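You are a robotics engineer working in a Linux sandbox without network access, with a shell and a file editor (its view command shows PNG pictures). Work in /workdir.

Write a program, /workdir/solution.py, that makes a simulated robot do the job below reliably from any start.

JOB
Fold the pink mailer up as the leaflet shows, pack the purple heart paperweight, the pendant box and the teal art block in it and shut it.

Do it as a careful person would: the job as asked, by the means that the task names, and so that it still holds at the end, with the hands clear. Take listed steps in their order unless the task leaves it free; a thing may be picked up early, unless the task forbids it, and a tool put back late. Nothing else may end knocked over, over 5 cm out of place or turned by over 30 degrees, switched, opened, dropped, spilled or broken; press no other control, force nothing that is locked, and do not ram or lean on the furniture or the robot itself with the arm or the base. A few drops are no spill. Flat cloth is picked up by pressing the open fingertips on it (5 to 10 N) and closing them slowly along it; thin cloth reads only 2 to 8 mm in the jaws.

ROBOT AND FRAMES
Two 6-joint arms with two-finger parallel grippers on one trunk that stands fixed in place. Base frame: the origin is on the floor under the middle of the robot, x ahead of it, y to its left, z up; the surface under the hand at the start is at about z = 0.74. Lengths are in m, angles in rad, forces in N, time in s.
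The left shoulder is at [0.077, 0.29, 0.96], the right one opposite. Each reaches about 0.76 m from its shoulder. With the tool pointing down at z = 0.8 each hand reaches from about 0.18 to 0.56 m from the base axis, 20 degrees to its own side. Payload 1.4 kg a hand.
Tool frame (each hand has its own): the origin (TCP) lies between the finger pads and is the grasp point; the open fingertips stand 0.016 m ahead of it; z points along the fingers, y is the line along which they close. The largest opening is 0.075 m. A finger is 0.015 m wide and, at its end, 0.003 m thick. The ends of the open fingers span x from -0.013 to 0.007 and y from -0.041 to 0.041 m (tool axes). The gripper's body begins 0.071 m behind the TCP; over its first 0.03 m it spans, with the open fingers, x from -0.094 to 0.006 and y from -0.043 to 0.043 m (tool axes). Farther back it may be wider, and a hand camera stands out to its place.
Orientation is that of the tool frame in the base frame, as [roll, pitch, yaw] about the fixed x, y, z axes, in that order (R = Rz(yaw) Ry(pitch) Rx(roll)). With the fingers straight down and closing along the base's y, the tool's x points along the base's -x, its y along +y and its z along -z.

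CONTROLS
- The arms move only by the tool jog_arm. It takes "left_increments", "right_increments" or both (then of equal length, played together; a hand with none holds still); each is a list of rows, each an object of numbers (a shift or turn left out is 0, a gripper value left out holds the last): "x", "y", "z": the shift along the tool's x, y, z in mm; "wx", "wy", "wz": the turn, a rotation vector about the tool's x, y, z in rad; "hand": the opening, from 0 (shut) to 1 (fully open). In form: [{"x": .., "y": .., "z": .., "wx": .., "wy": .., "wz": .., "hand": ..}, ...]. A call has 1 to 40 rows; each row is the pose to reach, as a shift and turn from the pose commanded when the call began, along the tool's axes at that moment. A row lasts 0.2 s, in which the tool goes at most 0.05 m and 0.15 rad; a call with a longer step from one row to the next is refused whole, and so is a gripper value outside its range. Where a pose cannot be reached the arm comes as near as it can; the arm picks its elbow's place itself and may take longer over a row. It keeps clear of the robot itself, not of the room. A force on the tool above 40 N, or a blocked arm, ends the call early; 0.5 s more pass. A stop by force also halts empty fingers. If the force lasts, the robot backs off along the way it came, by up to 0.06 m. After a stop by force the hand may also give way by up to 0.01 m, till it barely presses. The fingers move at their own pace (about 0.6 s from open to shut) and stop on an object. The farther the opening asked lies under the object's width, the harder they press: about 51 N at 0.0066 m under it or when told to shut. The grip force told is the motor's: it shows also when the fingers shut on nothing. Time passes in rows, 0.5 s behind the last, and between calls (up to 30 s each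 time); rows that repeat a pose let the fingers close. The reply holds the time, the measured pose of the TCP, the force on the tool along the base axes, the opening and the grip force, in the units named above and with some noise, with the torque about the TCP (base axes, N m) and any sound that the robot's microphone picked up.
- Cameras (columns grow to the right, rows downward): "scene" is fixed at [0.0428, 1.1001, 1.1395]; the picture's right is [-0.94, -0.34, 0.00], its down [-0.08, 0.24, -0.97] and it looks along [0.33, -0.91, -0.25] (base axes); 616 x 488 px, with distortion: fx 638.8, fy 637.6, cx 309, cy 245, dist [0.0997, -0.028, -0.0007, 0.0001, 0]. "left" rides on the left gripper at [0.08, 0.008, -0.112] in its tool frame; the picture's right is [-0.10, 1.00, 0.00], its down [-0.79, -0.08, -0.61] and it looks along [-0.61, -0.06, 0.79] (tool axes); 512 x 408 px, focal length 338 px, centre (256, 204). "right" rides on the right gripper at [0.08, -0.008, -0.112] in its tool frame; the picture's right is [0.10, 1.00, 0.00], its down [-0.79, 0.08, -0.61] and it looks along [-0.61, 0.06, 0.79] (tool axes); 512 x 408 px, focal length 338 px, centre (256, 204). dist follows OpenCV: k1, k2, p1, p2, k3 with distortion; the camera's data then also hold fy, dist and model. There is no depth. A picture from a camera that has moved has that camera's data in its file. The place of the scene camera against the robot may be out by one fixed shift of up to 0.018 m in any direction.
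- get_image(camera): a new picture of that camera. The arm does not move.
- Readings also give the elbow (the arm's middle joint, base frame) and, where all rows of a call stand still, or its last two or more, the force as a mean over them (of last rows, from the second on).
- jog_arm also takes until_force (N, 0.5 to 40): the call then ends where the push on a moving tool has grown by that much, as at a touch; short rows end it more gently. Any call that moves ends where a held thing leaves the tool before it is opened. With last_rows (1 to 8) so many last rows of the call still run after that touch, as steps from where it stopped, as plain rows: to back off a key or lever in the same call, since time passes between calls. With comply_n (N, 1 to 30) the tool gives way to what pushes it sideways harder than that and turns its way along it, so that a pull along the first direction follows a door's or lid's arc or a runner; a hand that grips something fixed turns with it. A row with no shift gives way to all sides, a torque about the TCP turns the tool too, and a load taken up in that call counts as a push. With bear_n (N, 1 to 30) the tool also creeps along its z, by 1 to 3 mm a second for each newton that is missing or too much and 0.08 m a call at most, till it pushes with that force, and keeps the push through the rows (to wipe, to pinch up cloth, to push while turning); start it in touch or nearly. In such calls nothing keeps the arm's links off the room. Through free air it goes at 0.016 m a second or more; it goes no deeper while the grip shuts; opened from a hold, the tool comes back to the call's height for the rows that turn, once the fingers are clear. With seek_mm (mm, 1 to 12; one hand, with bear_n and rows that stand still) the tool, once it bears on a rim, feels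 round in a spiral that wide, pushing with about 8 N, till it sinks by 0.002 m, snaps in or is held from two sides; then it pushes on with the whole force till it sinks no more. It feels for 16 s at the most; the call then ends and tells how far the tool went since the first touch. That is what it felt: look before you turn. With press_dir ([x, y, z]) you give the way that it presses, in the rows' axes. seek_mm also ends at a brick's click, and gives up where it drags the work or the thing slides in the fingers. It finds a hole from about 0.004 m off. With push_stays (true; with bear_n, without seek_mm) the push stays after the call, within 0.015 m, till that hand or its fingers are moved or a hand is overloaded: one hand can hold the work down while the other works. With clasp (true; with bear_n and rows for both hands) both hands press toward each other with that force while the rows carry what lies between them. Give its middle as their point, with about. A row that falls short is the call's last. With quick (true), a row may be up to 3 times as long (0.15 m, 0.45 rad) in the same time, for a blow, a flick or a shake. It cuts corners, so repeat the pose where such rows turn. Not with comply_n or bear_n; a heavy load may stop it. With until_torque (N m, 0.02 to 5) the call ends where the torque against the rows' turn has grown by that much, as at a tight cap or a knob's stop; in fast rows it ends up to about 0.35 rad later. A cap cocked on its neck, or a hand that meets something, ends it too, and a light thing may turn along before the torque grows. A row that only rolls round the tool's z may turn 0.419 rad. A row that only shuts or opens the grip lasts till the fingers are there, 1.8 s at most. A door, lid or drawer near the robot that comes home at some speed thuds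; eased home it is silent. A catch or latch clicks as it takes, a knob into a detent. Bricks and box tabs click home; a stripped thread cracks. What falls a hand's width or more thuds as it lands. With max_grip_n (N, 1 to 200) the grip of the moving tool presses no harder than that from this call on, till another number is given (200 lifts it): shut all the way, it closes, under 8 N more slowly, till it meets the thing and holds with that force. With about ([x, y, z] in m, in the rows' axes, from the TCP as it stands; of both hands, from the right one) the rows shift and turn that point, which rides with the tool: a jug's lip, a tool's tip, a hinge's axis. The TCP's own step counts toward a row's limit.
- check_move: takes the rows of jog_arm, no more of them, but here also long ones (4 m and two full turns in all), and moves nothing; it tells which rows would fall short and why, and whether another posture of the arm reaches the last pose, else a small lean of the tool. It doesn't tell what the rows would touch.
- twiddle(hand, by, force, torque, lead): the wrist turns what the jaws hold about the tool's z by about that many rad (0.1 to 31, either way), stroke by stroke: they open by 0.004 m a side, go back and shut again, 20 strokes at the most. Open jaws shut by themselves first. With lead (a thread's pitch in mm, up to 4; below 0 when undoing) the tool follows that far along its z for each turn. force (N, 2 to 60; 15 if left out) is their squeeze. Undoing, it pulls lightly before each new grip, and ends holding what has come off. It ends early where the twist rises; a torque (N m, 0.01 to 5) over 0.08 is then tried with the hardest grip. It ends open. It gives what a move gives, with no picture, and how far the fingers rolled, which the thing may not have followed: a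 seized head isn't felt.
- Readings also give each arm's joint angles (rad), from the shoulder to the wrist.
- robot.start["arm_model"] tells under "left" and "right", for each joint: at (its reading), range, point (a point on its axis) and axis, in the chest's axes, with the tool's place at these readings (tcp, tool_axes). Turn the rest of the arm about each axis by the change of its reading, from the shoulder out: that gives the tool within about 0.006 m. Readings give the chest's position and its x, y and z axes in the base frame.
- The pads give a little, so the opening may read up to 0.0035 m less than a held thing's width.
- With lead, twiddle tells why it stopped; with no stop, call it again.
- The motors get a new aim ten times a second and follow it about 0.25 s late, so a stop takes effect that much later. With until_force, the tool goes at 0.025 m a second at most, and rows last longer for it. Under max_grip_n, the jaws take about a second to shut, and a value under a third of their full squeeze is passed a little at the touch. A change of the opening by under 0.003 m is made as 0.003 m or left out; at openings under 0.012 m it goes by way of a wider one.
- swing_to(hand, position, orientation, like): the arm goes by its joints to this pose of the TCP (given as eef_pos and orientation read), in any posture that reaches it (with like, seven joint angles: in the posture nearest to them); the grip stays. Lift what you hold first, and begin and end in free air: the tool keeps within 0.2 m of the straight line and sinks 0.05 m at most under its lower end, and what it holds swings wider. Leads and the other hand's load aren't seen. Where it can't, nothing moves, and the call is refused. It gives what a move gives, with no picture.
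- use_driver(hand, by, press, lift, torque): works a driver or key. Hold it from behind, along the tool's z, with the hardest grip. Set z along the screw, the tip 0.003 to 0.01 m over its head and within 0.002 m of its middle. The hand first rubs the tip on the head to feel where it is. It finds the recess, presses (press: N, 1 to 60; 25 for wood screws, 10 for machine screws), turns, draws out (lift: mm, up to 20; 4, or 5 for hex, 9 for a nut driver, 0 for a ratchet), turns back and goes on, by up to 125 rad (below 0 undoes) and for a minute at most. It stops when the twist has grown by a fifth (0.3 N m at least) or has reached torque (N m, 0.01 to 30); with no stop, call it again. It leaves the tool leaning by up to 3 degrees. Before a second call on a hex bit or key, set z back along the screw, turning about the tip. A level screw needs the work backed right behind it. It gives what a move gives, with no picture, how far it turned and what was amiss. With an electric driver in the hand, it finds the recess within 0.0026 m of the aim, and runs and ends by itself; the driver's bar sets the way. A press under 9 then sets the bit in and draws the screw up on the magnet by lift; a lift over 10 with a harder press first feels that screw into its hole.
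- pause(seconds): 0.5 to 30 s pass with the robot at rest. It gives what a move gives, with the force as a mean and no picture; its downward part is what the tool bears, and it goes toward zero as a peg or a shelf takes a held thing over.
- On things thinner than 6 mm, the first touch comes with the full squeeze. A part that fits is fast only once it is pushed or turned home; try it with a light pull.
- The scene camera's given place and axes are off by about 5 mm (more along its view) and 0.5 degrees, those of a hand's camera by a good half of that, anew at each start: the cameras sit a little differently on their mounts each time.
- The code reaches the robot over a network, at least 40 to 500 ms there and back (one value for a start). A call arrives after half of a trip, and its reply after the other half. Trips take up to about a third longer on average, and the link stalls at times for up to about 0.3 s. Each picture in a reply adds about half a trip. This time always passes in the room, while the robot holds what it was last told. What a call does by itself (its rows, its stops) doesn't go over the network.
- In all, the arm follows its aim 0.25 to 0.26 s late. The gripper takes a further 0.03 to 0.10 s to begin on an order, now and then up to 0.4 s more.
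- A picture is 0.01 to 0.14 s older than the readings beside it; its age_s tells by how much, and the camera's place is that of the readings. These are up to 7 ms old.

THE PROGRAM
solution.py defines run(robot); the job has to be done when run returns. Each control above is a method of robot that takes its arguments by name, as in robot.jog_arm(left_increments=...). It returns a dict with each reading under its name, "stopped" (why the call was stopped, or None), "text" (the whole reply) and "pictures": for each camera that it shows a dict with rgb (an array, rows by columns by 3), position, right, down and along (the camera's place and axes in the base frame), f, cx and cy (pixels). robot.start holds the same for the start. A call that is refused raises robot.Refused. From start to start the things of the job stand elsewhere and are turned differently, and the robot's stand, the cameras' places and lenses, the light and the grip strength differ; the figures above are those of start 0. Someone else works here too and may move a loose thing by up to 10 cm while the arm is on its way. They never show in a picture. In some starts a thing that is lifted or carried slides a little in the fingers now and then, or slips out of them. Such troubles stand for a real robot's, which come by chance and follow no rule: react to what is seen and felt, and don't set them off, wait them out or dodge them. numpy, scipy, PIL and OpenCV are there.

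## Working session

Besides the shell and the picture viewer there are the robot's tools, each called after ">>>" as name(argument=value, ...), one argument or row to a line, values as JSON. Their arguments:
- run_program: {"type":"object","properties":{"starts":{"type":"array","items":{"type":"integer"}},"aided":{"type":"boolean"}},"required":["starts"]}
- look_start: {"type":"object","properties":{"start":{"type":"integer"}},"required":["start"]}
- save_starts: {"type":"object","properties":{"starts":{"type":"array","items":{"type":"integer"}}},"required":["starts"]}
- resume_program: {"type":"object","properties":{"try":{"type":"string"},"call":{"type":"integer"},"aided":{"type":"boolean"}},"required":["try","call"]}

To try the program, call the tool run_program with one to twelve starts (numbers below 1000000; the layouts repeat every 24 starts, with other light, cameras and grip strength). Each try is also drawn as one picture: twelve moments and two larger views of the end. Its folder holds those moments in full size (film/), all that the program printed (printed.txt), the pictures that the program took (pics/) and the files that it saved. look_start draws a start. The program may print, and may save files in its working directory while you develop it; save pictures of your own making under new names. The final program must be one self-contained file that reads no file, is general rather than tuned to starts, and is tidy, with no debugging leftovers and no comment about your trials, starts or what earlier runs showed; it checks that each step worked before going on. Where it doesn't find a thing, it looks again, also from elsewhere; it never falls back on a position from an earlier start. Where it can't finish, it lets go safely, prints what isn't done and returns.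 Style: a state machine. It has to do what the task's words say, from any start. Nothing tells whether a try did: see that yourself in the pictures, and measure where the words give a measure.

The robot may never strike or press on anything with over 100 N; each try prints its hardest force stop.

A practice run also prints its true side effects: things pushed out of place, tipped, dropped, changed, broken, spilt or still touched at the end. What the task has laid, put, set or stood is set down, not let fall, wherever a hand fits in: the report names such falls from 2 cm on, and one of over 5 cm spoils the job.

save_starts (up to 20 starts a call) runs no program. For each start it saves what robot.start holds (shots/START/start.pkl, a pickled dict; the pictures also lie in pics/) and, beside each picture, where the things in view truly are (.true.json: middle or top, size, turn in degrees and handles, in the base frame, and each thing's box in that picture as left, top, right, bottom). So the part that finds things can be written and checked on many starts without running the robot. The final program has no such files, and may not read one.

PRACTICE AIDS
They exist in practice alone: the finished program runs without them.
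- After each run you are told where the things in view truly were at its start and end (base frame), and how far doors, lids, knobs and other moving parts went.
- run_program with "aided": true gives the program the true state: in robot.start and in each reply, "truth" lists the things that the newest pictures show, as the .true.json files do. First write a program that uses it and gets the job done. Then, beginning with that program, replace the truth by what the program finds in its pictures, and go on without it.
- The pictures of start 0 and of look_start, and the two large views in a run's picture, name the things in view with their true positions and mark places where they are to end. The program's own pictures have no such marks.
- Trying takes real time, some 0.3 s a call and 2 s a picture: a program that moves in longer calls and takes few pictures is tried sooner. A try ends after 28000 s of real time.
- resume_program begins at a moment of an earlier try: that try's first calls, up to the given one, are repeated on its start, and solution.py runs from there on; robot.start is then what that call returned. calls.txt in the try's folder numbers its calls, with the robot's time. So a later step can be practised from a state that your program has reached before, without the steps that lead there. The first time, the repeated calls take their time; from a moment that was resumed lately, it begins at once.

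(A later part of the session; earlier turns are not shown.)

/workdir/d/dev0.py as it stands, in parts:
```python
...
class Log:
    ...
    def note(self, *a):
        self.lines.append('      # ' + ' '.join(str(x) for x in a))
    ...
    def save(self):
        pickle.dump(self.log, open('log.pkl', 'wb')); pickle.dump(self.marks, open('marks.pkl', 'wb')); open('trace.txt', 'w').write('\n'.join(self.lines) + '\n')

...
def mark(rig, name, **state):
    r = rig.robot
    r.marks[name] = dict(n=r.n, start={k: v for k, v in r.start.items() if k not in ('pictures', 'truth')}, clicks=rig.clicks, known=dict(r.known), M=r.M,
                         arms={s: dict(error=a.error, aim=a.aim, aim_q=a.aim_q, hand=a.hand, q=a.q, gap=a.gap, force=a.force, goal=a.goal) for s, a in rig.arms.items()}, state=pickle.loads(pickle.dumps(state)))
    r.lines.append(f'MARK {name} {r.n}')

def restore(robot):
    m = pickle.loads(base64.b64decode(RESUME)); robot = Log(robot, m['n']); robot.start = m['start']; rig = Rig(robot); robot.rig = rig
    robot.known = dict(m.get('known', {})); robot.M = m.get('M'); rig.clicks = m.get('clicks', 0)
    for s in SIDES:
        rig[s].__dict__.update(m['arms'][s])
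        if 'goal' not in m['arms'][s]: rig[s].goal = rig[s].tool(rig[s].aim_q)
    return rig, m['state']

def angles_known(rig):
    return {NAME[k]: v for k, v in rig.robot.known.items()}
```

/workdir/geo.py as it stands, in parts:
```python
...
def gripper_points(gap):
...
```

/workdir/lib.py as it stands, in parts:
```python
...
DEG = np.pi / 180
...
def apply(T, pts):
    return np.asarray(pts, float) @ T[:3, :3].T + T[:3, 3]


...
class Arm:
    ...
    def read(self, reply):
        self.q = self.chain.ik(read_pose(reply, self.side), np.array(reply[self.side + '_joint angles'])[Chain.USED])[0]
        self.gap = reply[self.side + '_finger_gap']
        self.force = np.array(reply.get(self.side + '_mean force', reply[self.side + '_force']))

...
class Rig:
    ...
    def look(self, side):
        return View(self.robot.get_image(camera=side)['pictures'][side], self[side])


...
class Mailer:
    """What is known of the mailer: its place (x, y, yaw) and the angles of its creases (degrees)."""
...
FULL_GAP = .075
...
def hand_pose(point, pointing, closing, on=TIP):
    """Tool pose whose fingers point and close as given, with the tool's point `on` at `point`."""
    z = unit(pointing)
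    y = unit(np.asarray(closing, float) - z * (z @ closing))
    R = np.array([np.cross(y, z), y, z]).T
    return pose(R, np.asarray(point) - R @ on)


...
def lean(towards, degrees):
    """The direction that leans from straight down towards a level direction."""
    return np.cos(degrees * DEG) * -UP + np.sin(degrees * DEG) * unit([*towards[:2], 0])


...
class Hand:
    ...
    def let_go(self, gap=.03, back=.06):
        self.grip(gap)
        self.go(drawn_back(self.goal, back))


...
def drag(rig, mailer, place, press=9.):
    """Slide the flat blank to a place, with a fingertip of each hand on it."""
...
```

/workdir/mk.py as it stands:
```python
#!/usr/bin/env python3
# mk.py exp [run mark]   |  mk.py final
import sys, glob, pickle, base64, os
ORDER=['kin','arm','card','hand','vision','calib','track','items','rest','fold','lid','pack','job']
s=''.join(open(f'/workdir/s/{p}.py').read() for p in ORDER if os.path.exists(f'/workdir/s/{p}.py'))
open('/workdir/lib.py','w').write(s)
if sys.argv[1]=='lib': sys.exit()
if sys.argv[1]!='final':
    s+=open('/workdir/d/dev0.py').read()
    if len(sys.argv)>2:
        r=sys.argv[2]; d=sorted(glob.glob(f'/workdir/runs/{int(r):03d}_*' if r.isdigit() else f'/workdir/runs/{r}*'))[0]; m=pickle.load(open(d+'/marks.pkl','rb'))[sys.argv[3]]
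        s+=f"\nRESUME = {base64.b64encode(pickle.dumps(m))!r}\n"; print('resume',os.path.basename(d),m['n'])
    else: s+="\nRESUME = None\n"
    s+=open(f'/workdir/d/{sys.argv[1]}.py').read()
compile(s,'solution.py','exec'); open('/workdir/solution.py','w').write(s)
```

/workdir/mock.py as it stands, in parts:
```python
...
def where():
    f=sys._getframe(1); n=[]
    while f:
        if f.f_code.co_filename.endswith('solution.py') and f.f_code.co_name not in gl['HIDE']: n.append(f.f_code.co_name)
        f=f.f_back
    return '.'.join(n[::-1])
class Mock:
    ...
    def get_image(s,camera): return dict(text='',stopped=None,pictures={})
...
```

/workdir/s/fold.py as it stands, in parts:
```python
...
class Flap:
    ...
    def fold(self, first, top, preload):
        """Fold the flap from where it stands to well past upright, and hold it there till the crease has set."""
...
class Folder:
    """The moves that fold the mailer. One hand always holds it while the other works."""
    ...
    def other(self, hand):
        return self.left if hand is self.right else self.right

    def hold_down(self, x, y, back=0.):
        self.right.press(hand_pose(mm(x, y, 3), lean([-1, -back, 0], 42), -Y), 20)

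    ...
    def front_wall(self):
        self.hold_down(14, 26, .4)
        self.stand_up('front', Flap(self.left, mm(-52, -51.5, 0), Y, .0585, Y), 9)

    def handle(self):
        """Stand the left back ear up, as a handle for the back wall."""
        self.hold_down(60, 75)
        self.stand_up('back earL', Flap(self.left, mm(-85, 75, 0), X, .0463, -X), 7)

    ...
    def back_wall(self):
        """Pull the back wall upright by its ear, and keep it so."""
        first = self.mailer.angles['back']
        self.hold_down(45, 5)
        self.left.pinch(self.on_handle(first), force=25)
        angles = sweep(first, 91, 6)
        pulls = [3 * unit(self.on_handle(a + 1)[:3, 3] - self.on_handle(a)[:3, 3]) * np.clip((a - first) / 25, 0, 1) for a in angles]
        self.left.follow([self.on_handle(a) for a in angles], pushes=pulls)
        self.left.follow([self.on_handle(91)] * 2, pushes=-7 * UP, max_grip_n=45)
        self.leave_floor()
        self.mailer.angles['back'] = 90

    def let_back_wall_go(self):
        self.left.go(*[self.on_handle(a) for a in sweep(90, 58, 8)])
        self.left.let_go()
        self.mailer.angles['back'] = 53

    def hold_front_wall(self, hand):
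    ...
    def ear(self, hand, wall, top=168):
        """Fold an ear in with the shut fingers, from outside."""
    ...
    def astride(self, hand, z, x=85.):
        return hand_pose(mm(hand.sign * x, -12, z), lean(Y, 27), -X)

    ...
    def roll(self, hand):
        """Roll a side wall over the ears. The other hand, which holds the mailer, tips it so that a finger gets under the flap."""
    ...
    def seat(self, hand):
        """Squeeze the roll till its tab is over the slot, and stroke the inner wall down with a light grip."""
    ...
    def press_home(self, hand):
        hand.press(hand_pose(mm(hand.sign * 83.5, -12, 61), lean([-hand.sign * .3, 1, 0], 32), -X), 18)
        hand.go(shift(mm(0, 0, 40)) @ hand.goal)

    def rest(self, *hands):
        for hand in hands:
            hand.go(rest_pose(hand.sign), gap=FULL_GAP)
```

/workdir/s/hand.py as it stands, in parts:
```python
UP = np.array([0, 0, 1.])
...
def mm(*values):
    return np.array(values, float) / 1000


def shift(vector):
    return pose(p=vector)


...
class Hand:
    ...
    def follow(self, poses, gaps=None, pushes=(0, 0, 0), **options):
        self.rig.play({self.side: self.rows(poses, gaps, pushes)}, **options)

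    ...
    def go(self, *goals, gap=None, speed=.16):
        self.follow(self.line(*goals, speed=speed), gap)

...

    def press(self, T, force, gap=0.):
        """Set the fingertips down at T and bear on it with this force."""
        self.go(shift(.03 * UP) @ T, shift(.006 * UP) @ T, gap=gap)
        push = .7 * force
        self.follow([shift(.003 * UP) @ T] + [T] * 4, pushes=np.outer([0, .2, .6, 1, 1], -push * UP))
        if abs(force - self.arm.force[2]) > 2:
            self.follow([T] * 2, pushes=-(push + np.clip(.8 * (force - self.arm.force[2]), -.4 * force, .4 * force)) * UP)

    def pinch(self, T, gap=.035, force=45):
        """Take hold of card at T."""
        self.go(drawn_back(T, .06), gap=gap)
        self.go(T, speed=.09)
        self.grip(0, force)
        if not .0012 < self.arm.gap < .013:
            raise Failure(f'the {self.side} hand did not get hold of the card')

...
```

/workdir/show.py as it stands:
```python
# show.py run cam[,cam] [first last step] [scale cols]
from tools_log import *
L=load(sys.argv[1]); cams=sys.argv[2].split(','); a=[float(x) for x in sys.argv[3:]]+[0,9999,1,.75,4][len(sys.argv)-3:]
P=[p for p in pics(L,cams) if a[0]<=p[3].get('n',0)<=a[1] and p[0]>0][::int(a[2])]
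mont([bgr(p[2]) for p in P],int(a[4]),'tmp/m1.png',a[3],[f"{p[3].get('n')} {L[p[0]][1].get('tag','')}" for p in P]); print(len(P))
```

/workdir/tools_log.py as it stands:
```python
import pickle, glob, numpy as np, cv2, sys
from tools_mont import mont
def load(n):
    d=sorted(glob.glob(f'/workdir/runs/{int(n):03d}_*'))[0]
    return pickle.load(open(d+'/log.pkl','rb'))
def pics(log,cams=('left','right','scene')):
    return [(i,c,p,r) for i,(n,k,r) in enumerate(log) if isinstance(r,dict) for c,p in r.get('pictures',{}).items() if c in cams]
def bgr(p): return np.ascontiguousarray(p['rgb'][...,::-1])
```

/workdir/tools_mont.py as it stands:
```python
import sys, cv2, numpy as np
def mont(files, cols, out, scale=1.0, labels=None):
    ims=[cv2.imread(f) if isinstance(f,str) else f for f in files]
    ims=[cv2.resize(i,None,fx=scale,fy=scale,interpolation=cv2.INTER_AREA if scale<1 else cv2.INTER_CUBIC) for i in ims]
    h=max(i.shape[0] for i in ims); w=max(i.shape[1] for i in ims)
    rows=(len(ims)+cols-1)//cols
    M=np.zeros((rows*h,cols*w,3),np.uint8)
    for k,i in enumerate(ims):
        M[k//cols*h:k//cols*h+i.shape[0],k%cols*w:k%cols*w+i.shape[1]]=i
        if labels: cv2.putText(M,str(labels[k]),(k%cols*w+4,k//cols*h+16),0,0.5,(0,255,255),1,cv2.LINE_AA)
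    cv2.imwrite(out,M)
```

>>> resume_program(
  try="045_start0",
  call=49,
  aided=true,
)

```text
start 0: the program ran to its end; ended at 302 s after 180 calls; force stops 0; side effects: none; picture: runs/053_start0/film.png
truly, at the start (base frame, m): pink mailer middle [0.405, -0.06, 0.741], turned -68.0 degrees; purple heart paperweight middle [0.484, 0.293, 0.748], turned 101.0 degrees; pink mailer inside top [0.408, -0.058, 0.743], turned -68.0 degrees; pendant box middle [0.691, 0.121, 0.748], turned 87.0 degrees; teal art block middle [0.436, -0.408, 0.748], turned 35.0 degrees; pink mailer front wall middle [0.33, -0.089, 0.741], turned to 0.0 degrees (shut 90.0, open 0.0); pink mailer right front ear middle [0.371, -0.189, 0.741], turned to -0.0 degrees (shut 90.0, open 0.0); pink mailer left inner wall middle [0.337, 0.109, 0.741], turned to -0.0 degrees (shut 90.0, open 0.0); pink mailer left wall top middle [0.349, 0.08, 0.741], turned to -0.0 degrees (shut 90.0, open 0.0); pink mailer left outer wall middle [0.361, 0.05, 0.741], turned to -0.0 degrees (shut 90.0, open 0.0); pink mailer left front ear middle [0.291, 0.011, 0.741], turned to -0.0 degrees (shut 90.0, open 0.0); pink mailer right outer wall middle [0.448, -0.169, 0.741], turned to -0.0 degrees (shut 90.0, open 0.0); pink mailer right wall top middle [0.46, -0.199, 0.741], turned to -0.0 degrees (shut 90.0, open 0.0); pink mailer left back ear middle [0.438, 0.069, 0.741], turned to 0.0 degrees (shut 90.0, open 0.0); pink mailer right inner wall middle [0.472, -0.228, 0.741], turned to -0.0 degrees (shut 90.0, open 0.0); pink mailer back wall middle [0.479, -0.03, 0.741], turned to -0.0 degrees (shut 90.0, open 0.0)
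truly, at the end (base frame, m): pink mailer middle [0.456, 0.013, 0.741], turned -107.0 degrees; purple heart paperweight middle [0.484, 0.293, 0.748], turned 101.0 degrees; pink mailer inside top [0.46, 0.012, 0.743], turned -107.0 degrees; pendant box middle [0.691, 0.121, 0.748], turned 87.0 degrees; teal art block middle [0.436, -0.408, 0.748], turned 35.0 degrees; pink mailer left front ear middle [0.412, 0.139, 0.742], turned to 0.1 degrees (shut 90.0, open 0.0); pink mailer right inner wall middle [0.402, -0.16, 0.742], turned to -0.0 degrees (shut 90.0, open 0.0); pink mailer right front ear middle [0.348, -0.066, 0.742], turned to 1.0 degrees (shut 90.0, open 0.0); pink mailer right wall top middle [0.411, -0.13, 0.742], turned to 0.5 degrees (shut 90.0, open 0.0); pink mailer right outer wall middle [0.421, -0.099, 0.742], turned to 0.2 degrees (shut 90.0, open 0.0); pink mailer left wall top middle [0.5, 0.156, 0.742], turned to 0.3 degrees (shut 90.0, open 0.0); pink mailer left inner wall middle [0.509, 0.186, 0.742], turned to -0.1 degrees (shut 90.0, open 0.0); pink mailer left outer wall middle [0.491, 0.125, 0.742], turned to 0.4 degrees (shut 90.0, open 0.0); pink mailer front wall middle [0.379, 0.037, 0.742], turned to 0.0 degrees (shut 90.0, open 0.0); pink mailer right back ear middle [0.5, -0.113, 0.742], turned to 0.3 degrees (shut 90.0, open 0.0); pink mailer left back ear middle [0.563, 0.092, 0.742], turned to 0.4 degrees (shut 90.0, open 0.0)
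truly, parts that move: pink mailer front wall turns from 90 (shut) to 0 (open) degrees: 0 at the start, 0 to 0.4 on the way, 0 at the end; pink mailer right front ear turns from 90 (shut) to 0 (open) degrees: -0 at the start, -0 to 1 on the way, 1 at the end; pink mailer left inner wall turns from 90 (shut) to 0 (open) degrees: -0 at the start, -0.1 to -0 on the way, -0.1 at the end; pink mailer left wall top turns from 90 (shut) to 0 (open) degrees: -0 at the start, -0 to 1.1 on the way, 0.3 at the end; pink mailer left outer wall turns from 90 (shut) to 0 (open) degrees: -0 at the start, -0.1 to 0.5 on the way, 0.4 at the end; pink mailer left front ear turns from 90 (shut) to 0 (open) degrees: -0 at the start, -0 to 0.1 on the way, 0.1 at the end; pink mailer right outer wall turns from 90 (shut) to 0 (open) degrees: -0 at the start, -0.1 to 0.4 on the way, 0.2 at the end; pink mailer right wall top turns from 90 (shut) to 0 (open) degrees: -0 at the start, -0 to 1.1 on the way, 0.5 at the end
52  (0.392, -0.005, -85.0, 0)
65  (0.42, 0.003, -87.0, 0)
98  (0.426, 0.006, -90.0, 0)
131  (0.432, 0.009, -94.0, 0)
163  (0.438, 0.011, -98.0, 0)
196  (0.446, 0.012, -102.0, 0)
229  (0.456, 0.013, -107.0, 0)
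FAILED front
```

```bash
cd /workdir; grep -v '\.go \|look\|drag' runs/053*/trace.txt | cut -c1-160 | head -22;  ./py - <<'EOF'
from tools_log import *
L=load(53)
for n,k,r in L:
    if isinstance(r,dict) and 66<=r.get('n',0)<=80 and n=='jog_arm': print(r['n'],r['left_force'],r['right_force'],r['right_eef_pos'])
EOF
```

```text
  52     0 front.inspect | 
  65     0 front.inspect | 
  67    85 front.front_wall.hold_down.press |  |r [13 25  6] d[-1 -1  3] g0.0
  68    86 front.front_wall.hold_down.press |  |r [13 25  6] d[-1 -1  3] g0.0
  70    90 front.front_wall.stand_up.pry |  |l [ -54 -116    1] d[-2  1  1] g0.0
  72    93 front.front_wall.stand_up.pry |  M=421,3,-87,t0 |l [ -55 -108    2] d[-3  4  1] g0.0
  74    95 front.front_wall.stand_up.pry |  M=424,4,-89,t0 |l [-42 -72  22] d[10 37  3] g0.0
  78   100 front.front_wall.stand_up.pry |  |l [ -52 -117    1] d[ 0 -1  1] g0.0
  80   102 front.front_wall.stand_up.pry |  M=425,5,-89,t0 |l [ -52 -103    3] d[0 9 1] g0.0
  82   104 front.front_wall.stand_up.pry |  M=426,5,-90,t0 |l [-41 -68  22] d[11 40  3] g0.0
  86   109 front.front_wall.stand_up.pry |  |l [ -51 -118    2] d[ 1 -1  2] g0.0
  88   111 front.front_wall.stand_up.pry |  |l [ -51 -100    3] d[ 1 11  1] g0.0
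  90   113 front.front_wall.stand_up.pry |  M=427,6,-90,t0 |l [-42 -70  21] d[11 38  2] g0.0
  98     0 front.inspect | 
 100   130 front.front_wall.hold_down.press |  |r [14 25  6] d[ 0 -1  3] g0.0
 101   131 front.front_wall.hold_down.press |  |r [14 25  6] d[ 0 -1  3] g0.0
 103   135 front.front_wall.stand_up.pry |  |l [ -53 -116    1] d[-1  0  1] g0.0
 105   138 front.front_wall.stand_up.pry |  M=426,6,-91,t0 |l [ -55 -109    2] d[-3  3  0] g0.0
 107   140 front.front_wall.stand_up.pry |  M=429,7,-92,t0 |l [-42 -65  22] d[10 43  3] g0.0
 111   145 front.front_wall.stand_up.pry |  |l [ -53 -118    1] d[-1 -1  1] g0.0
 113   147 front.front_wall.stand_up.pry |  |l [ -52 -104    2] d[0 8 1] g0.0
 115   149 front.front_wall.stand_up.pry |  M=431,8,-93,t0 |l [-41 -68  21] d[11 41  2] g0.0
66 [-0.1, 0.8, 0.7] [-1.9, -0.3, 1.0] [0.452, -0.0201, 0.7665]
67 [-0.5, 0.1, 0.1] [0.6, -2.5, 23.1] [0.4512, -0.0215, 0.7574]
68 [0.6, -0.2, -1.0] [0.0, -2.4, 18.9] [0.4512, -0.0211, 0.7582]
69 [-1.6, -0.2, 0.3] [-0.2, -2.7, 18.7] [0.4512, -0.0211, 0.7582]
70 [0.4, -0.3, 14.0] [-0.4, -3.0, 18.9] [0.4513, -0.0211, 0.7581]
72 [-8.7, 0.6, 1.7] [0.8, -4.1, 18.9] [0.4525, -0.0209, 0.7579]
74 [-1.0, 1.3, 0.7] [1.1, -2.5, 19.2] [0.4537, -0.0206, 0.7577]
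76 [1.0, -0.8, -0.6] [2.3, -4.5, 20.9] [0.4537, -0.0205, 0.7577]
77 [-0.5, 0.1, 0.5] [1.7, -1.8, 18.8] [0.4537, -0.0205, 0.7577]
78 [-0.6, -1.3, 13.2] [0.4, -2.4, 19.6] [0.4538, -0.0205, 0.7577]
80 [-7.1, 1.0, 3.2] [2.2, -3.2, 19.5] [0.4546, -0.0206, 0.7576]
```

```bash
cd /workdir; ./py - <<'EOF'
p='/workdir/s/hand.py'; s=open(p).read()
a=s.index("    def press("); b=s.index("    def pinch(")
s=s[:a]+'''    def press(self, T, force, aside=(0, 0, 0), gap=0.):
        """Set the fingertips down at T and bear on it with this force, then push aside as well."""
        self.go(shift(.03 * UP) @ T, shift(.006 * UP) @ T, gap=gap)
        push = .7 * force
        self.follow([shift(.003 * UP) @ T] + [T] * 4, pushes=np.outer([0, .2, .6, 1, 1], -push * UP))
        push += np.clip(.7 * (force - self.arm.force[2]), -.4 * force, .4 * force)
        self.follow([T] * 3, pushes=np.outer([.4, .8, 1], aside) - push * UP)

'''+s[b:]
open(p,'w').write(s)
p='/workdir/s/fold.py'; s=open(p).read()
s=s.replace("def hold_down(self, x, y, back=0.):","def hold_down(self, x, y, aside, back=0.):").replace("-Y), 20)","-Y), 24, aside)")
s=s.replace("hold_down(14, 26, .4)","hold_down(12, 26, -5 * Y, .4)").replace("hold_down(60, 75)","hold_down(60, 75, -3 * X)").replace("hold_down(45, 5)","hold_down(45, 5, 2 * Y)").replace("mm(-52, -51.5, 0), Y","mm(-48, -51.5, 0), Y")
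open(p,'w').write(s)
EOF
./py mk.py f1 45 front;  ./py mock.py ff 2>&1 | grep -v '^[0-9]'; ./py mock.py 2>&1 | grep -v 'seat[LR]' | head -3
```

```text
resume 045_start0 49
time 295.40000000000003 calls 331
  ! front.front_wall.stand_up.fold {'arms finger-finger': 13}
  ! front.front_wall.stand_up.fold.go {'arms finger-finger': 13}
  ! front.front_wall.stand_up.fold {'l front~finger': 4}
```

>>> resume_program(
  try="045_start0",
  call=49,
  aided=true,
)

```text
start 0: the program ran to its end; ended at 93 s after 24 calls; force stops 1, the hardest at 40 N; side effects: mailer is still touched; picture: runs/054_start0/film.png
truly, at the start (base frame, m): pink mailer middle [0.405, -0.06, 0.741], turned -68.0 degrees; purple heart paperweight middle [0.484, 0.293, 0.748], turned 101.0 degrees; pink mailer inside top [0.408, -0.058, 0.743], turned -68.0 degrees; pendant box middle [0.691, 0.121, 0.748], turned 87.0 degrees; teal art block middle [0.436, -0.408, 0.748], turned 35.0 degrees; pink mailer front wall middle [0.33, -0.089, 0.741], turned to 0.0 degrees (shut 90.0, open 0.0); pink mailer right front ear middle [0.371, -0.189, 0.741], turned to -0.0 degrees (shut 90.0, open 0.0); pink mailer left inner wall middle [0.337, 0.109, 0.741], turned to -0.0 degrees (shut 90.0, open 0.0); pink mailer left wall top middle [0.349, 0.08, 0.741], turned to -0.0 degrees (shut 90.0, open 0.0); pink mailer left outer wall middle [0.361, 0.05, 0.741], turned to -0.0 degrees (shut 90.0, open 0.0); pink mailer left front ear middle [0.291, 0.011, 0.741], turned to -0.0 degrees (shut 90.0, open 0.0); pink mailer right outer wall middle [0.448, -0.169, 0.741], turned to -0.0 degrees (shut 90.0, open 0.0); pink mailer right wall top middle [0.46, -0.199, 0.741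], turned to -0.0 degrees (shut 90.0, open 0.0); pink mailer left back ear middle [0.438, 0.069, 0.741], turned to 0.0 degrees (shut 90.0, open 0.0); pink mailer right inner wall middle [0.472, -0.228, 0.741], turned to -0.0 degrees (shut 90.0, open 0.0); pink mailer back wall middle [0.479, -0.03, 0.741], turned to -0.0 degrees (shut 90.0, open 0.0)
truly, at the end (base frame, m): pink mailer middle [0.418, 0.004, 0.741], turned -87.0 degrees; purple heart paperweight middle [0.484, 0.293, 0.748], turned 101.0 degrees; pink mailer inside top [0.422, 0.005, 0.743], turned -87.0 degrees; pendant box middle [0.691, 0.121, 0.748], turned 87.0 degrees; pink mailer back wall middle [0.499, 0.009, 0.742], turned to 0.1 degrees (shut 90.0, open 0.0); pink mailer front wall middle [0.338, 0.0, 0.742], turned to 0.1 degrees (shut 90.0, open 0.0); pink mailer left front ear middle [0.334, 0.108, 0.742], turned to 0.1 degrees (shut 90.0, open 0.0); pink mailer right back ear middle [0.503, -0.099, 0.742], turned to 0.2 degrees (shut 90.0, open 0.0); pink mailer right outer wall middle [0.424, -0.113, 0.742], turned to 0.1 degrees (shut 90.0, open 0.0); pink mailer left outer wall middle [0.412, 0.122, 0.742], turned to 0.0 degrees (shut 90.0, open 0.0); pink mailer right wall top middle [0.426, -0.145, 0.742], turned to 1.0 degrees (shut 90.0, open 0.0); pink mailer lid middle [0.577, 0.013, 0.742], turned to -0.0 degrees (shut 90.0, open 0.0); pink mailer left back ear middle [0.492, 0.116, 0.742], turned to 0.1 degrees (shut 90.0, open 0.0); pink mailer right front ear middle [0.345, -0.107, 0.742], turned to 0.3 degrees (shut 90.0, open 0.0); pink mailer left wall top middle [0.411, 0.154, 0.742], turned to 0.9 degrees (shut 90.0, open 0.0); pink mailer right lid wing middle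 [0.583, -0.085, 0.742], turned to 0.1 degrees (shut 90.0, open 0.0)
truly, parts that move: pink mailer front wall turns from 90 (shut) to 0 (open) degrees: 0 at the start, 0 to 0.1 on the way, 0.1 at the end; pink mailer right front ear turns from 90 (shut) to 0 (open) degrees: -0 at the start, -0 to 0.3 on the way, 0.3 at the end; pink mailer left inner wall turns from 90 (shut) to 0 (open) degrees: -0 at the start, -0 to -0 on the way, -0 at the end; pink mailer left wall top turns from 90 (shut) to 0 (open) degrees: -0 at the start, -0 to 1.1 on the way, 0.9 at the end; pink mailer left outer wall turns from 90 (shut) to 0 (open) degrees: -0 at the start, -0.1 to 0.1 on the way, 0 at the end; pink mailer left front ear turns from 90 (shut) to 0 (open) degrees: -0 at the start, -0 to 0.1 on the way, 0.1 at the end; pink mailer right outer wall turns from 90 (shut) to 0 (open) degrees: -0 at the start, -0.1 to 0.1 on the way, 0.1 at the end; pink mailer right wall top turns from 90 (shut) to 0 (open) degrees: -0 at the start, -0 to 1.1 on the way, 1 at the end
52  (0.392, -0.005, -85.0, 0)
65  (0.419, 0.003, -87.0, 0)
STOP 72 front.front_wall.stand_up.pry stopped in row 5 (right hand): the force on the tool passed its limit at 40 N (the reading
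FAILED stopped in row 5 (right hand): the force on the tool passed its limit at 40 N (the readings are from after the stop); the commanded pose is now the measured one
```

```bash
cd /workdir; tail -7 runs/054*/trace.txt | cut -c1-160;  ./py - <<'EOF'
from tools_log import *
from geo import *
L=load(54)
for n,k,r in L:
    if isinstance(r,dict) and 66<=r.get('n',0)<=80 and n=='jog_arm': print(r['n'],r['left_force'],r['right_force'],r['right_eef_pos'],r['right_joint angles'], r['right_wrist_torque'])
for hy,t in ((0,48),(.15,45),(.4,42)):
    T=hand_pose(mm(12,26,3),lean([-1,-hy,0],t),-Y); P,tag=gripper_points(0); W=apply(T,P); print(hy,t,W[tag=='cam',2].min(), W[tag=='cam'].mean(0))
EOF
./py show.py 54 scene 69 80 1 1 2; ./py - <<'EOF'
import cv2
im=cv2.imread('/workdir/runs/054_start0/film.png'); print(im.shape)
import glob; print(sorted(glob.glob('/workdir/runs/054_start0/film/*')))
EOF
```

```text
  66    83 front_wall.hold_down.press.go |  |r [13 26 11] d[1 0 2] g0.0
  67    85 front.front_wall.hold_down.press |  |r [11 24  5] d[-1 -2  2] g0.0
  68    86 front.front_wall.hold_down.press |  |r [12 23  4] d[ 0 -3  1] g0.0
  69    90 front_wall.stand_up.pry.go |  |l [ -49 -117    7] d[-1  0  1] g0.0
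  70    91 front.front_wall.stand_up.pry |  |l [ -49 -116    1] d[-1  0  1] g0.0
  72    93 front.front_wall.stand_up.pry |  M=418,4,-87,t0 STOP stopped in row 5 (right hand): the force on the tool passed its limit at 40 N (the readings are 
      # FAILED stopped in row 5 (right hand): the force on the tool passed its limit at 40 N (the readings are from after the stop); the commanded pose is now t
66 [1.5, -0.3, 0.9] [-0.8, -0.1, 0.7] [0.4506, -0.0179, 0.7664] [0.443, 1.1, 0.0, 1.086, 0.974, 0.791, -1.281] [-0.03, 0.01, 0.02]
67 [1.3, -0.5, -0.4] [-0.9, -1.7, 25.4] [0.4493, -0.0206, 0.7558] [0.44, 1.117, 0.0, 1.094, 0.956, 0.791, -1.281] [0.06, 0.0, 0.02]
68 [0.9, -0.2, 0.8] [3.9, -3.2, 25.7] [0.4455, -0.0212, 0.7554] [0.442, 1.119, 0.0, 1.096, 0.969, 0.787, -1.281] [0.05, -0.17, -0.02]
69 [-0.1, -0.6, 0.9] [5.0, -1.7, 24.4] [0.4455, -0.0212, 0.7554] [0.442, 1.119, 0.0, 1.096, 0.969, 0.787, -1.281] [0.06, -0.11, -0.01]
70 [0.0, 1.8, 13.2] [3.7, -2.9, 24.6] [0.4455, -0.0211, 0.7554] [0.442, 1.119, 0.0, 1.096, 0.969, 0.787, -1.281] [0.09, -0.09, 0.02]
72 [0.3, -0.7, 2.6] [-0.7, -0.6, 4.8] [0.449, -0.0161, 0.7614] [0.438, 1.117, 0.0, 1.086, 0.963, 0.756, -1.281] [0.05, -0.04, -0.02]
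0 48 0.009724335040800967 [0.16697122 0.026      0.02815793]
0.15 45 0.01674808787236647 [0.16474291 0.03984582 0.03656928]
0.4 42 0.024866298393876694 [0.159221   0.05880317 0.04657672]
2
(1000, 1280, 3)
['/workdir/runs/054_start0/film/00_57s.png', '/workdir/runs/054_start0/film/01_58s.png', '/workdir/runs/054_start0/film/02_59s.png', '/workdir/runs/054_start0/film/03_64s.png', '/workdir/runs/054_start0/film/04_69s.png', '/workdir/runs/054_start0/film/05_76s.png', '/workdir/runs/054_start0/film/06_80s.png', '/workdir/runs/054_start0/film/07_85s.png', '/workdir/runs/054_start0/film/08_91s.png', '/workdir/runs/054_start0/film/09_91s.png', '/workdir/runs/054_start0/film/10_93s.png', '/workdir/runs/054_start0/film/11_93s.png']
```

```bash
cd /workdir; ./py - <<'EOF'
import cv2, numpy as np
f=['/workdir/runs/054_start0/film/'+n for n in ('07_85s.png','09_91s.png','10_93s.png')]
ims=[cv2.imread(x) for x in f]; print(ims[0].shape)
h,w=ims[0].shape[:2]
cv2.imwrite('tmp/m1.png',np.hstack([cv2.resize(im[int(h*.2):int(h*.75),int(w*.38):int(w*.75)],None,fx=2.2*616/w,fy=2.2*616/w,interpolation=cv2.INTER_CUBIC) for im in ims]))
EOF
```

```text
(400, 640, 3)
```

View /workdir/tmp/m1.png

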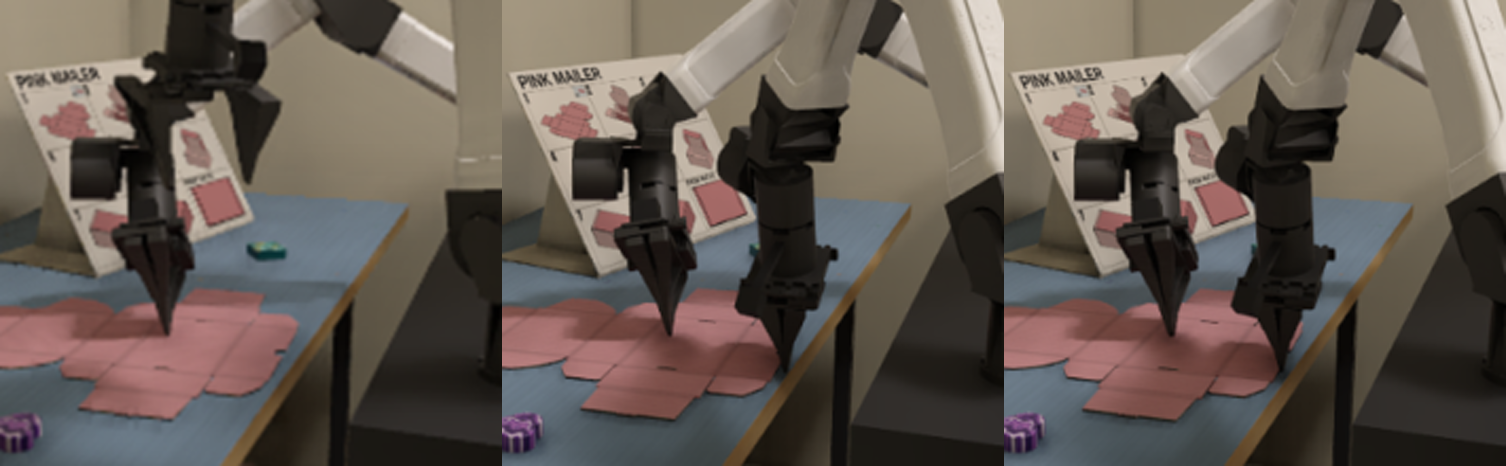

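```bash
cd /workdir; sed -i 's/-Y), 24, aside)/-Y), 19, aside)/' s/fold.py; ./py - <<'EOF'
p='/workdir/s/fold.py'; s=open(p).read()
s+='''
    def withdraw(self):
        """Let go of whatever the hands hold and bring them to rest."""
        for hand in (self.right, self.left):
            with suppress(Failure):
                hand.let_go(min(FULL_GAP, hand.arm.gap + .02), .07 * (hand.where()[2] < .17))
        self.rest(self.right, self.left)

    def right_back_ear(self):
        self.back_wall()
        self.rest(self.right)
        self.ear(self.right, 'back')
        self.rest(self.right)
        self.let_back_wall_go()

    def front_ear(self, hand):
        self.hold_front_wall(self.other(hand))
        self.ear(hand, 'front')
        self.rest(hand)
        self.other(hand).let_go()

    def side_wall(self, hand):
        if hand is self.right:
            self.back_wall()
            self.rest(hand)
        else:
            self.right.pinch(self.astride(self.right, 30))
        self.roll(hand)
        self.seat(hand)
        self.press_home(hand)
        self.rest(hand)
        self.other(hand).let_go()
'''
open(p,'w').write(s)
EOF
cat > d/f1.py <<'EOF'

MOCK = False
def inspect(F):
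    rig = F.rig
    for h in (F.left, F.right): rig.look(h.side)
    rig.robot.get_image(camera='scene')
    if MOCK: return
    F.mailer.angles |= angles_known(rig)
    M = rig.robot.M
    if M and not hasattr(F, 'M0'): F.M0, F.p0 = M, F.mailer.place.copy()
    if M: F.mailer.place = F.p0 + (np.array(M[:3]) - F.M0[:3]) * [1, 1, DEG]
    print(rig.robot.n, ' '.join(f'{k}={v:.0f}' for k, v in rig.robot.known.items() if abs(v) > 2), M)

def run(robot):
    rig, st = restore(robot)
    F = Folder(rig, Mailer(st['place'], st.get('angles'))); rig.robot.mailer = F.mailer; F.__dict__.update(st.get('extra', {})); A = F.mailer.angles; L, R = F.left, F.right
    rig.robot.film = lambda sides, w: ['scene'] if any(k in w for k in ('fold', 'back_wall', '.ear', 'roll', 'seat')) and not w.endswith('.go') and 'press' not in w else []
    S = [('drag', lambda: A['front'] > 5 or F.mailer.place[0] > .41, lambda: drag(rig, F.mailer, [.425, 0, -90 * DEG]), {}),
         ('front', lambda: A['front'] > 75, F.front_wall, {'front': 90}),
         ('handle', lambda: A['back earL'] > 75, F.handle, {'back earL': 90}),
         ('beR', lambda: A['back earR'] > 75, F.right_back_ear, {}),
         ('feR', lambda: A['front earR'] > 75, lambda: F.front_ear(R), {}),
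         ('feL', lambda: A['front earL'] > 75, lambda: F.front_ear(L), {}),
         ('sideR', lambda: A['topR'] > 80 and A['outerR'] > 80, lambda: F.side_wall(R), {}),
         ('sideL', lambda: A['topL'] > 80 and A['outerL'] > 80, lambda: F.side_wall(L), {})]
    tries = {}
    try:
        inspect(F)
        while True:
            todo = [s for s in S if not s[1]()]
            if not todo: break
            name, _, act, fake = todo[0]; tries[name] = tries.get(name, 0) + 1
            mark(rig, name + str(tries[name]), place=F.mailer.place, angles=A, extra={k: getattr(F, k) for k in ('M0', 'p0') if hasattr(F, k)})
            if tries[name] > (1 if name.startswith('side') else 3): break
            try: act(); F.rest(R, L)
            except Failure as e: print('FAILED', name, str(e)[:70]); rig.robot.note('FAILED', e); F.withdraw()
            inspect(F)
            if MOCK: A |= fake
        mark(rig, 'end', place=F.mailer.place, angles=A, extra={k: getattr(F, k) for k in ('M0', 'p0') if hasattr(F, k)})
    finally:
        rig.robot.save()
EOF
./py mk.py f1 54 front 2>/dev/null; ./py mk.py f1 45 front;  ./py mock.py ff 2>&1 | grep -v '^[0-9]'
```

```text
resume 045_start0 49
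FAILED handle the left hand cannot reach [0.503 0.127 0.77 ]
time 254.60000000000002 calls 300
```

>>> resume_program(
  try="045_start0",
  call=49,
  aided=true,
)

```text
start 0: the program ran to its end; ended at 225 s after 88 calls; force stops 0; side effects: none; picture: runs/055_start0/film.png
truly, at the start (base frame, m): pink mailer middle [0.405, -0.06, 0.741], turned -68.0 degrees; purple heart paperweight middle [0.484, 0.293, 0.748], turned 101.0 degrees; pink mailer inside top [0.408, -0.058, 0.743], turned -68.0 degrees; pendant box middle [0.691, 0.121, 0.748], turned 87.0 degrees; teal art block middle [0.436, -0.408, 0.748], turned 35.0 degrees; pink mailer front wall middle [0.33, -0.089, 0.741], turned to 0.0 degrees (shut 90.0, open 0.0); pink mailer right front ear middle [0.371, -0.189, 0.741], turned to -0.0 degrees (shut 90.0, open 0.0); pink mailer left inner wall middle [0.337, 0.109, 0.741], turned to -0.0 degrees (shut 90.0, open 0.0); pink mailer left wall top middle [0.349, 0.08, 0.741], turned to -0.0 degrees (shut 90.0, open 0.0); pink mailer left outer wall middle [0.361, 0.05, 0.741], turned to -0.0 degrees (shut 90.0, open 0.0); pink mailer left front ear middle [0.291, 0.011, 0.741], turned to -0.0 degrees (shut 90.0, open 0.0); pink mailer right outer wall middle [0.448, -0.169, 0.741], turned to -0.0 degrees (shut 90.0, open 0.0); pink mailer right wall top middle [0.46, -0.199, 0.741], turned to -0.0 degrees (shut 90.0, open 0.0); pink mailer left back ear middle [0.438, 0.069, 0.741], turned to 0.0 degrees (shut 90.0, open 0.0); pink mailer right inner wall middle [0.472, -0.228, 0.741], turned to -0.0 degrees (shut 90.0, open 0.0); pink mailer back wall middle [0.479, -0.03, 0.741], turned to -0.0 degrees (shut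 90.0, open 0.0)
truly, at the end (base frame, m): pink mailer middle [0.425, -0.046, 0.742], turned -89.0 degrees; purple heart paperweight middle [0.484, 0.293, 0.748], turned 101.0 degrees; pink mailer inside top [0.429, -0.046, 0.743], turned -89.0 degrees; pendant box middle [0.691, 0.121, 0.748], turned 87.0 degrees; teal art block middle [0.436, -0.408, 0.748], turned 35.0 degrees; pink mailer right front ear middle [0.371, -0.154, 0.769], turned to -1.2 degrees (shut 90.0, open 0.0); pink mailer left front ear middle [0.368, 0.061, 0.769], turned to -1.2 degrees (shut 90.0, open 0.0); pink mailer right inner wall middle [0.428, -0.227, 0.742], turned to -0.0 degrees (shut 90.0, open 0.0); pink mailer right wall top middle [0.428, -0.196, 0.742], turned to 0.7 degrees (shut 90.0, open 0.0); pink mailer left inner wall middle [0.422, 0.136, 0.742], turned to -0.0 degrees (shut 90.0, open 0.0); pink mailer left wall top middle [0.423, 0.104, 0.742], turned to 0.7 degrees (shut 90.0, open 0.0); pink mailer right outer wall middle [0.427, -0.163, 0.742], turned to 0.0 degrees (shut 90.0, open 0.0); pink mailer left outer wall middle [0.423, 0.072, 0.742], turned to 0.1 degrees (shut 90.0, open 0.0); pink mailer front wall middle [0.37, -0.047, 0.77], turned to 81.8 degrees (shut 90.0, open 0.0); pink mailer right back ear middle [0.506, -0.152, 0.742], turned to 0.4 degrees (shut 90.0, open 0.0); pink mailer left back ear middle [0.503, 0.063, 0.742], turned to 0.4 degrees (shut 90.0, open 0.0)
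truly, parts that move: pink mailer front wall turns from 90 (shut) to 0 (open) degrees: 0 at the start, 0 to 138.5 on the way, 81.8 at the end; pink mailer right front ear turns from 90 (shut) to 0 (open) degrees: -0 at the start, -7.6 to 0.5 on the way, -1.2 at the end; pink mailer left inner wall turns from 90 (shut) to 0 (open) degrees: -0 at the start, -0 to -0 on the way, -0 at the end; pink mailer left wall top turns from 90 (shut) to 0 (open) degrees: -0 at the start, -0 to 1.1 on the way, 0.7 at the end; pink mailer left outer wall turns from 90 (shut) to 0 (open) degrees: -0 at the start, -0.1 to 0.3 on the way, 0.1 at the end; pink mailer left front ear turns from 90 (shut) to 0 (open) degrees: -0 at the start, -7.6 to 0.1 on the way, -1.2 at the end; pink mailer right outer wall turns from 90 (shut) to 0 (open) degrees: -0 at the start, -0.1 to 0.5 on the way, 0 at the end; pink mailer right wall top turns from 90 (shut) to 0 (open) degrees: -0 at the start, -0 to 1.1 on the way, 0.7 at the end
52  (0.392, -0.005, -85.0, 0)
65  (0.421, 0.003, -87.0, 0)
96 F=82 (0.423, 0.005, -89.0, 0)
FAILED handle the left hand cannot reach [0.509 0.131 0.768]
111 F=82 (0.424, -0.017, -89.0, 0)
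FAILED handle the left hand cannot reach [0.51  0.111 0.763]
125 F=82 (0.423, -0.046, -89.0, 0)
FAILED handle the left hand cannot reach [0.509 0.089 0.786]
137 F=82 (0.425, -0.046, -89.0, 0)
```

```bash
cd /workdir; ls; wc -l s/*.py d/*.py src/*.py; cat mk.py
```

```text
build.py
d
geo.py
lib.py
mk.py
mock.py
old
pics
py
runs
s
shots
show.py
solution.py
src
start0
tmp
tools_log.py
tools_mont.py
   165 s/arm.py
    76 s/calib.py
    85 s/card.py
   225 s/fold.py
   114 s/hand.py
   101 s/kin.py
    33 s/rest.py
   130 s/vision.py
    71 d/dev0.py
    41 d/f1.py
    31 d/f2.py
   187 src/arm.py
    76 src/calib.py
    69 src/card.py
    47 src/dev0.py
   166 src/dev1.py
    20 src/e1.py
    19 src/e10.py
    23 src/e11.py
    20 src/e12.py
    12 src/e13.py
    19 src/e14.py
    14 src/e15.py
    14 src/e16.py
    27 src/e17.py
    32 src/e18.py
    43 src/e2.py
    38 src/e3.py
    37 src/e4.py
    37 src/e5.py
    69 src/e6.py
    31 src/e7.py
    22 src/e8.py
    31 src/e9.py
    59 src/exp_cal.py
    26 src/exp_turn.py
    57 src/hand.py
    99 src/kin.py
   130 src/vision.py
  2496 total
#!/usr/bin/env python3
# mk.py exp [run mark]   |  mk.py final
import sys, glob, pickle, base64, os
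ORDER=['kin','arm','card','hand','vision','calib','track','items','rest','fold','lid','pack','job']
s=''.join(open(f'/workdir/s/{p}.py').read() for p in ORDER if os.path.exists(f'/workdir/s/{p}.py'))
open('/workdir/lib.py','w').write(s)
if sys.argv[1]=='lib': sys.exit()
if sys.argv[1]!='final':
    s+=open('/workdir/d/dev0.py').read()
    if len(sys.argv)>2:
        r=sys.argv[2]; d=sorted(glob.glob(f'/workdir/runs/{int(r):03d}_*' if r.isdigit() else f'/workdir/runs/{r}*'))[0]; m=pickle.load(open(d+'/marks.pkl','rb'))[sys.argv[3]]
        s+=f"\nRESUME = {base64.b64encode(pickle.dumps(m))!r}\n"; print('resume',os.path.basename(d),m['n'])
    else: s+="\nRESUME = None\n"
    s+=open(f'/workdir/d/{sys.argv[1]}.py').read()
compile(s,'solution.py','exec'); open('/workdir/solution.py','w').write(s)
```

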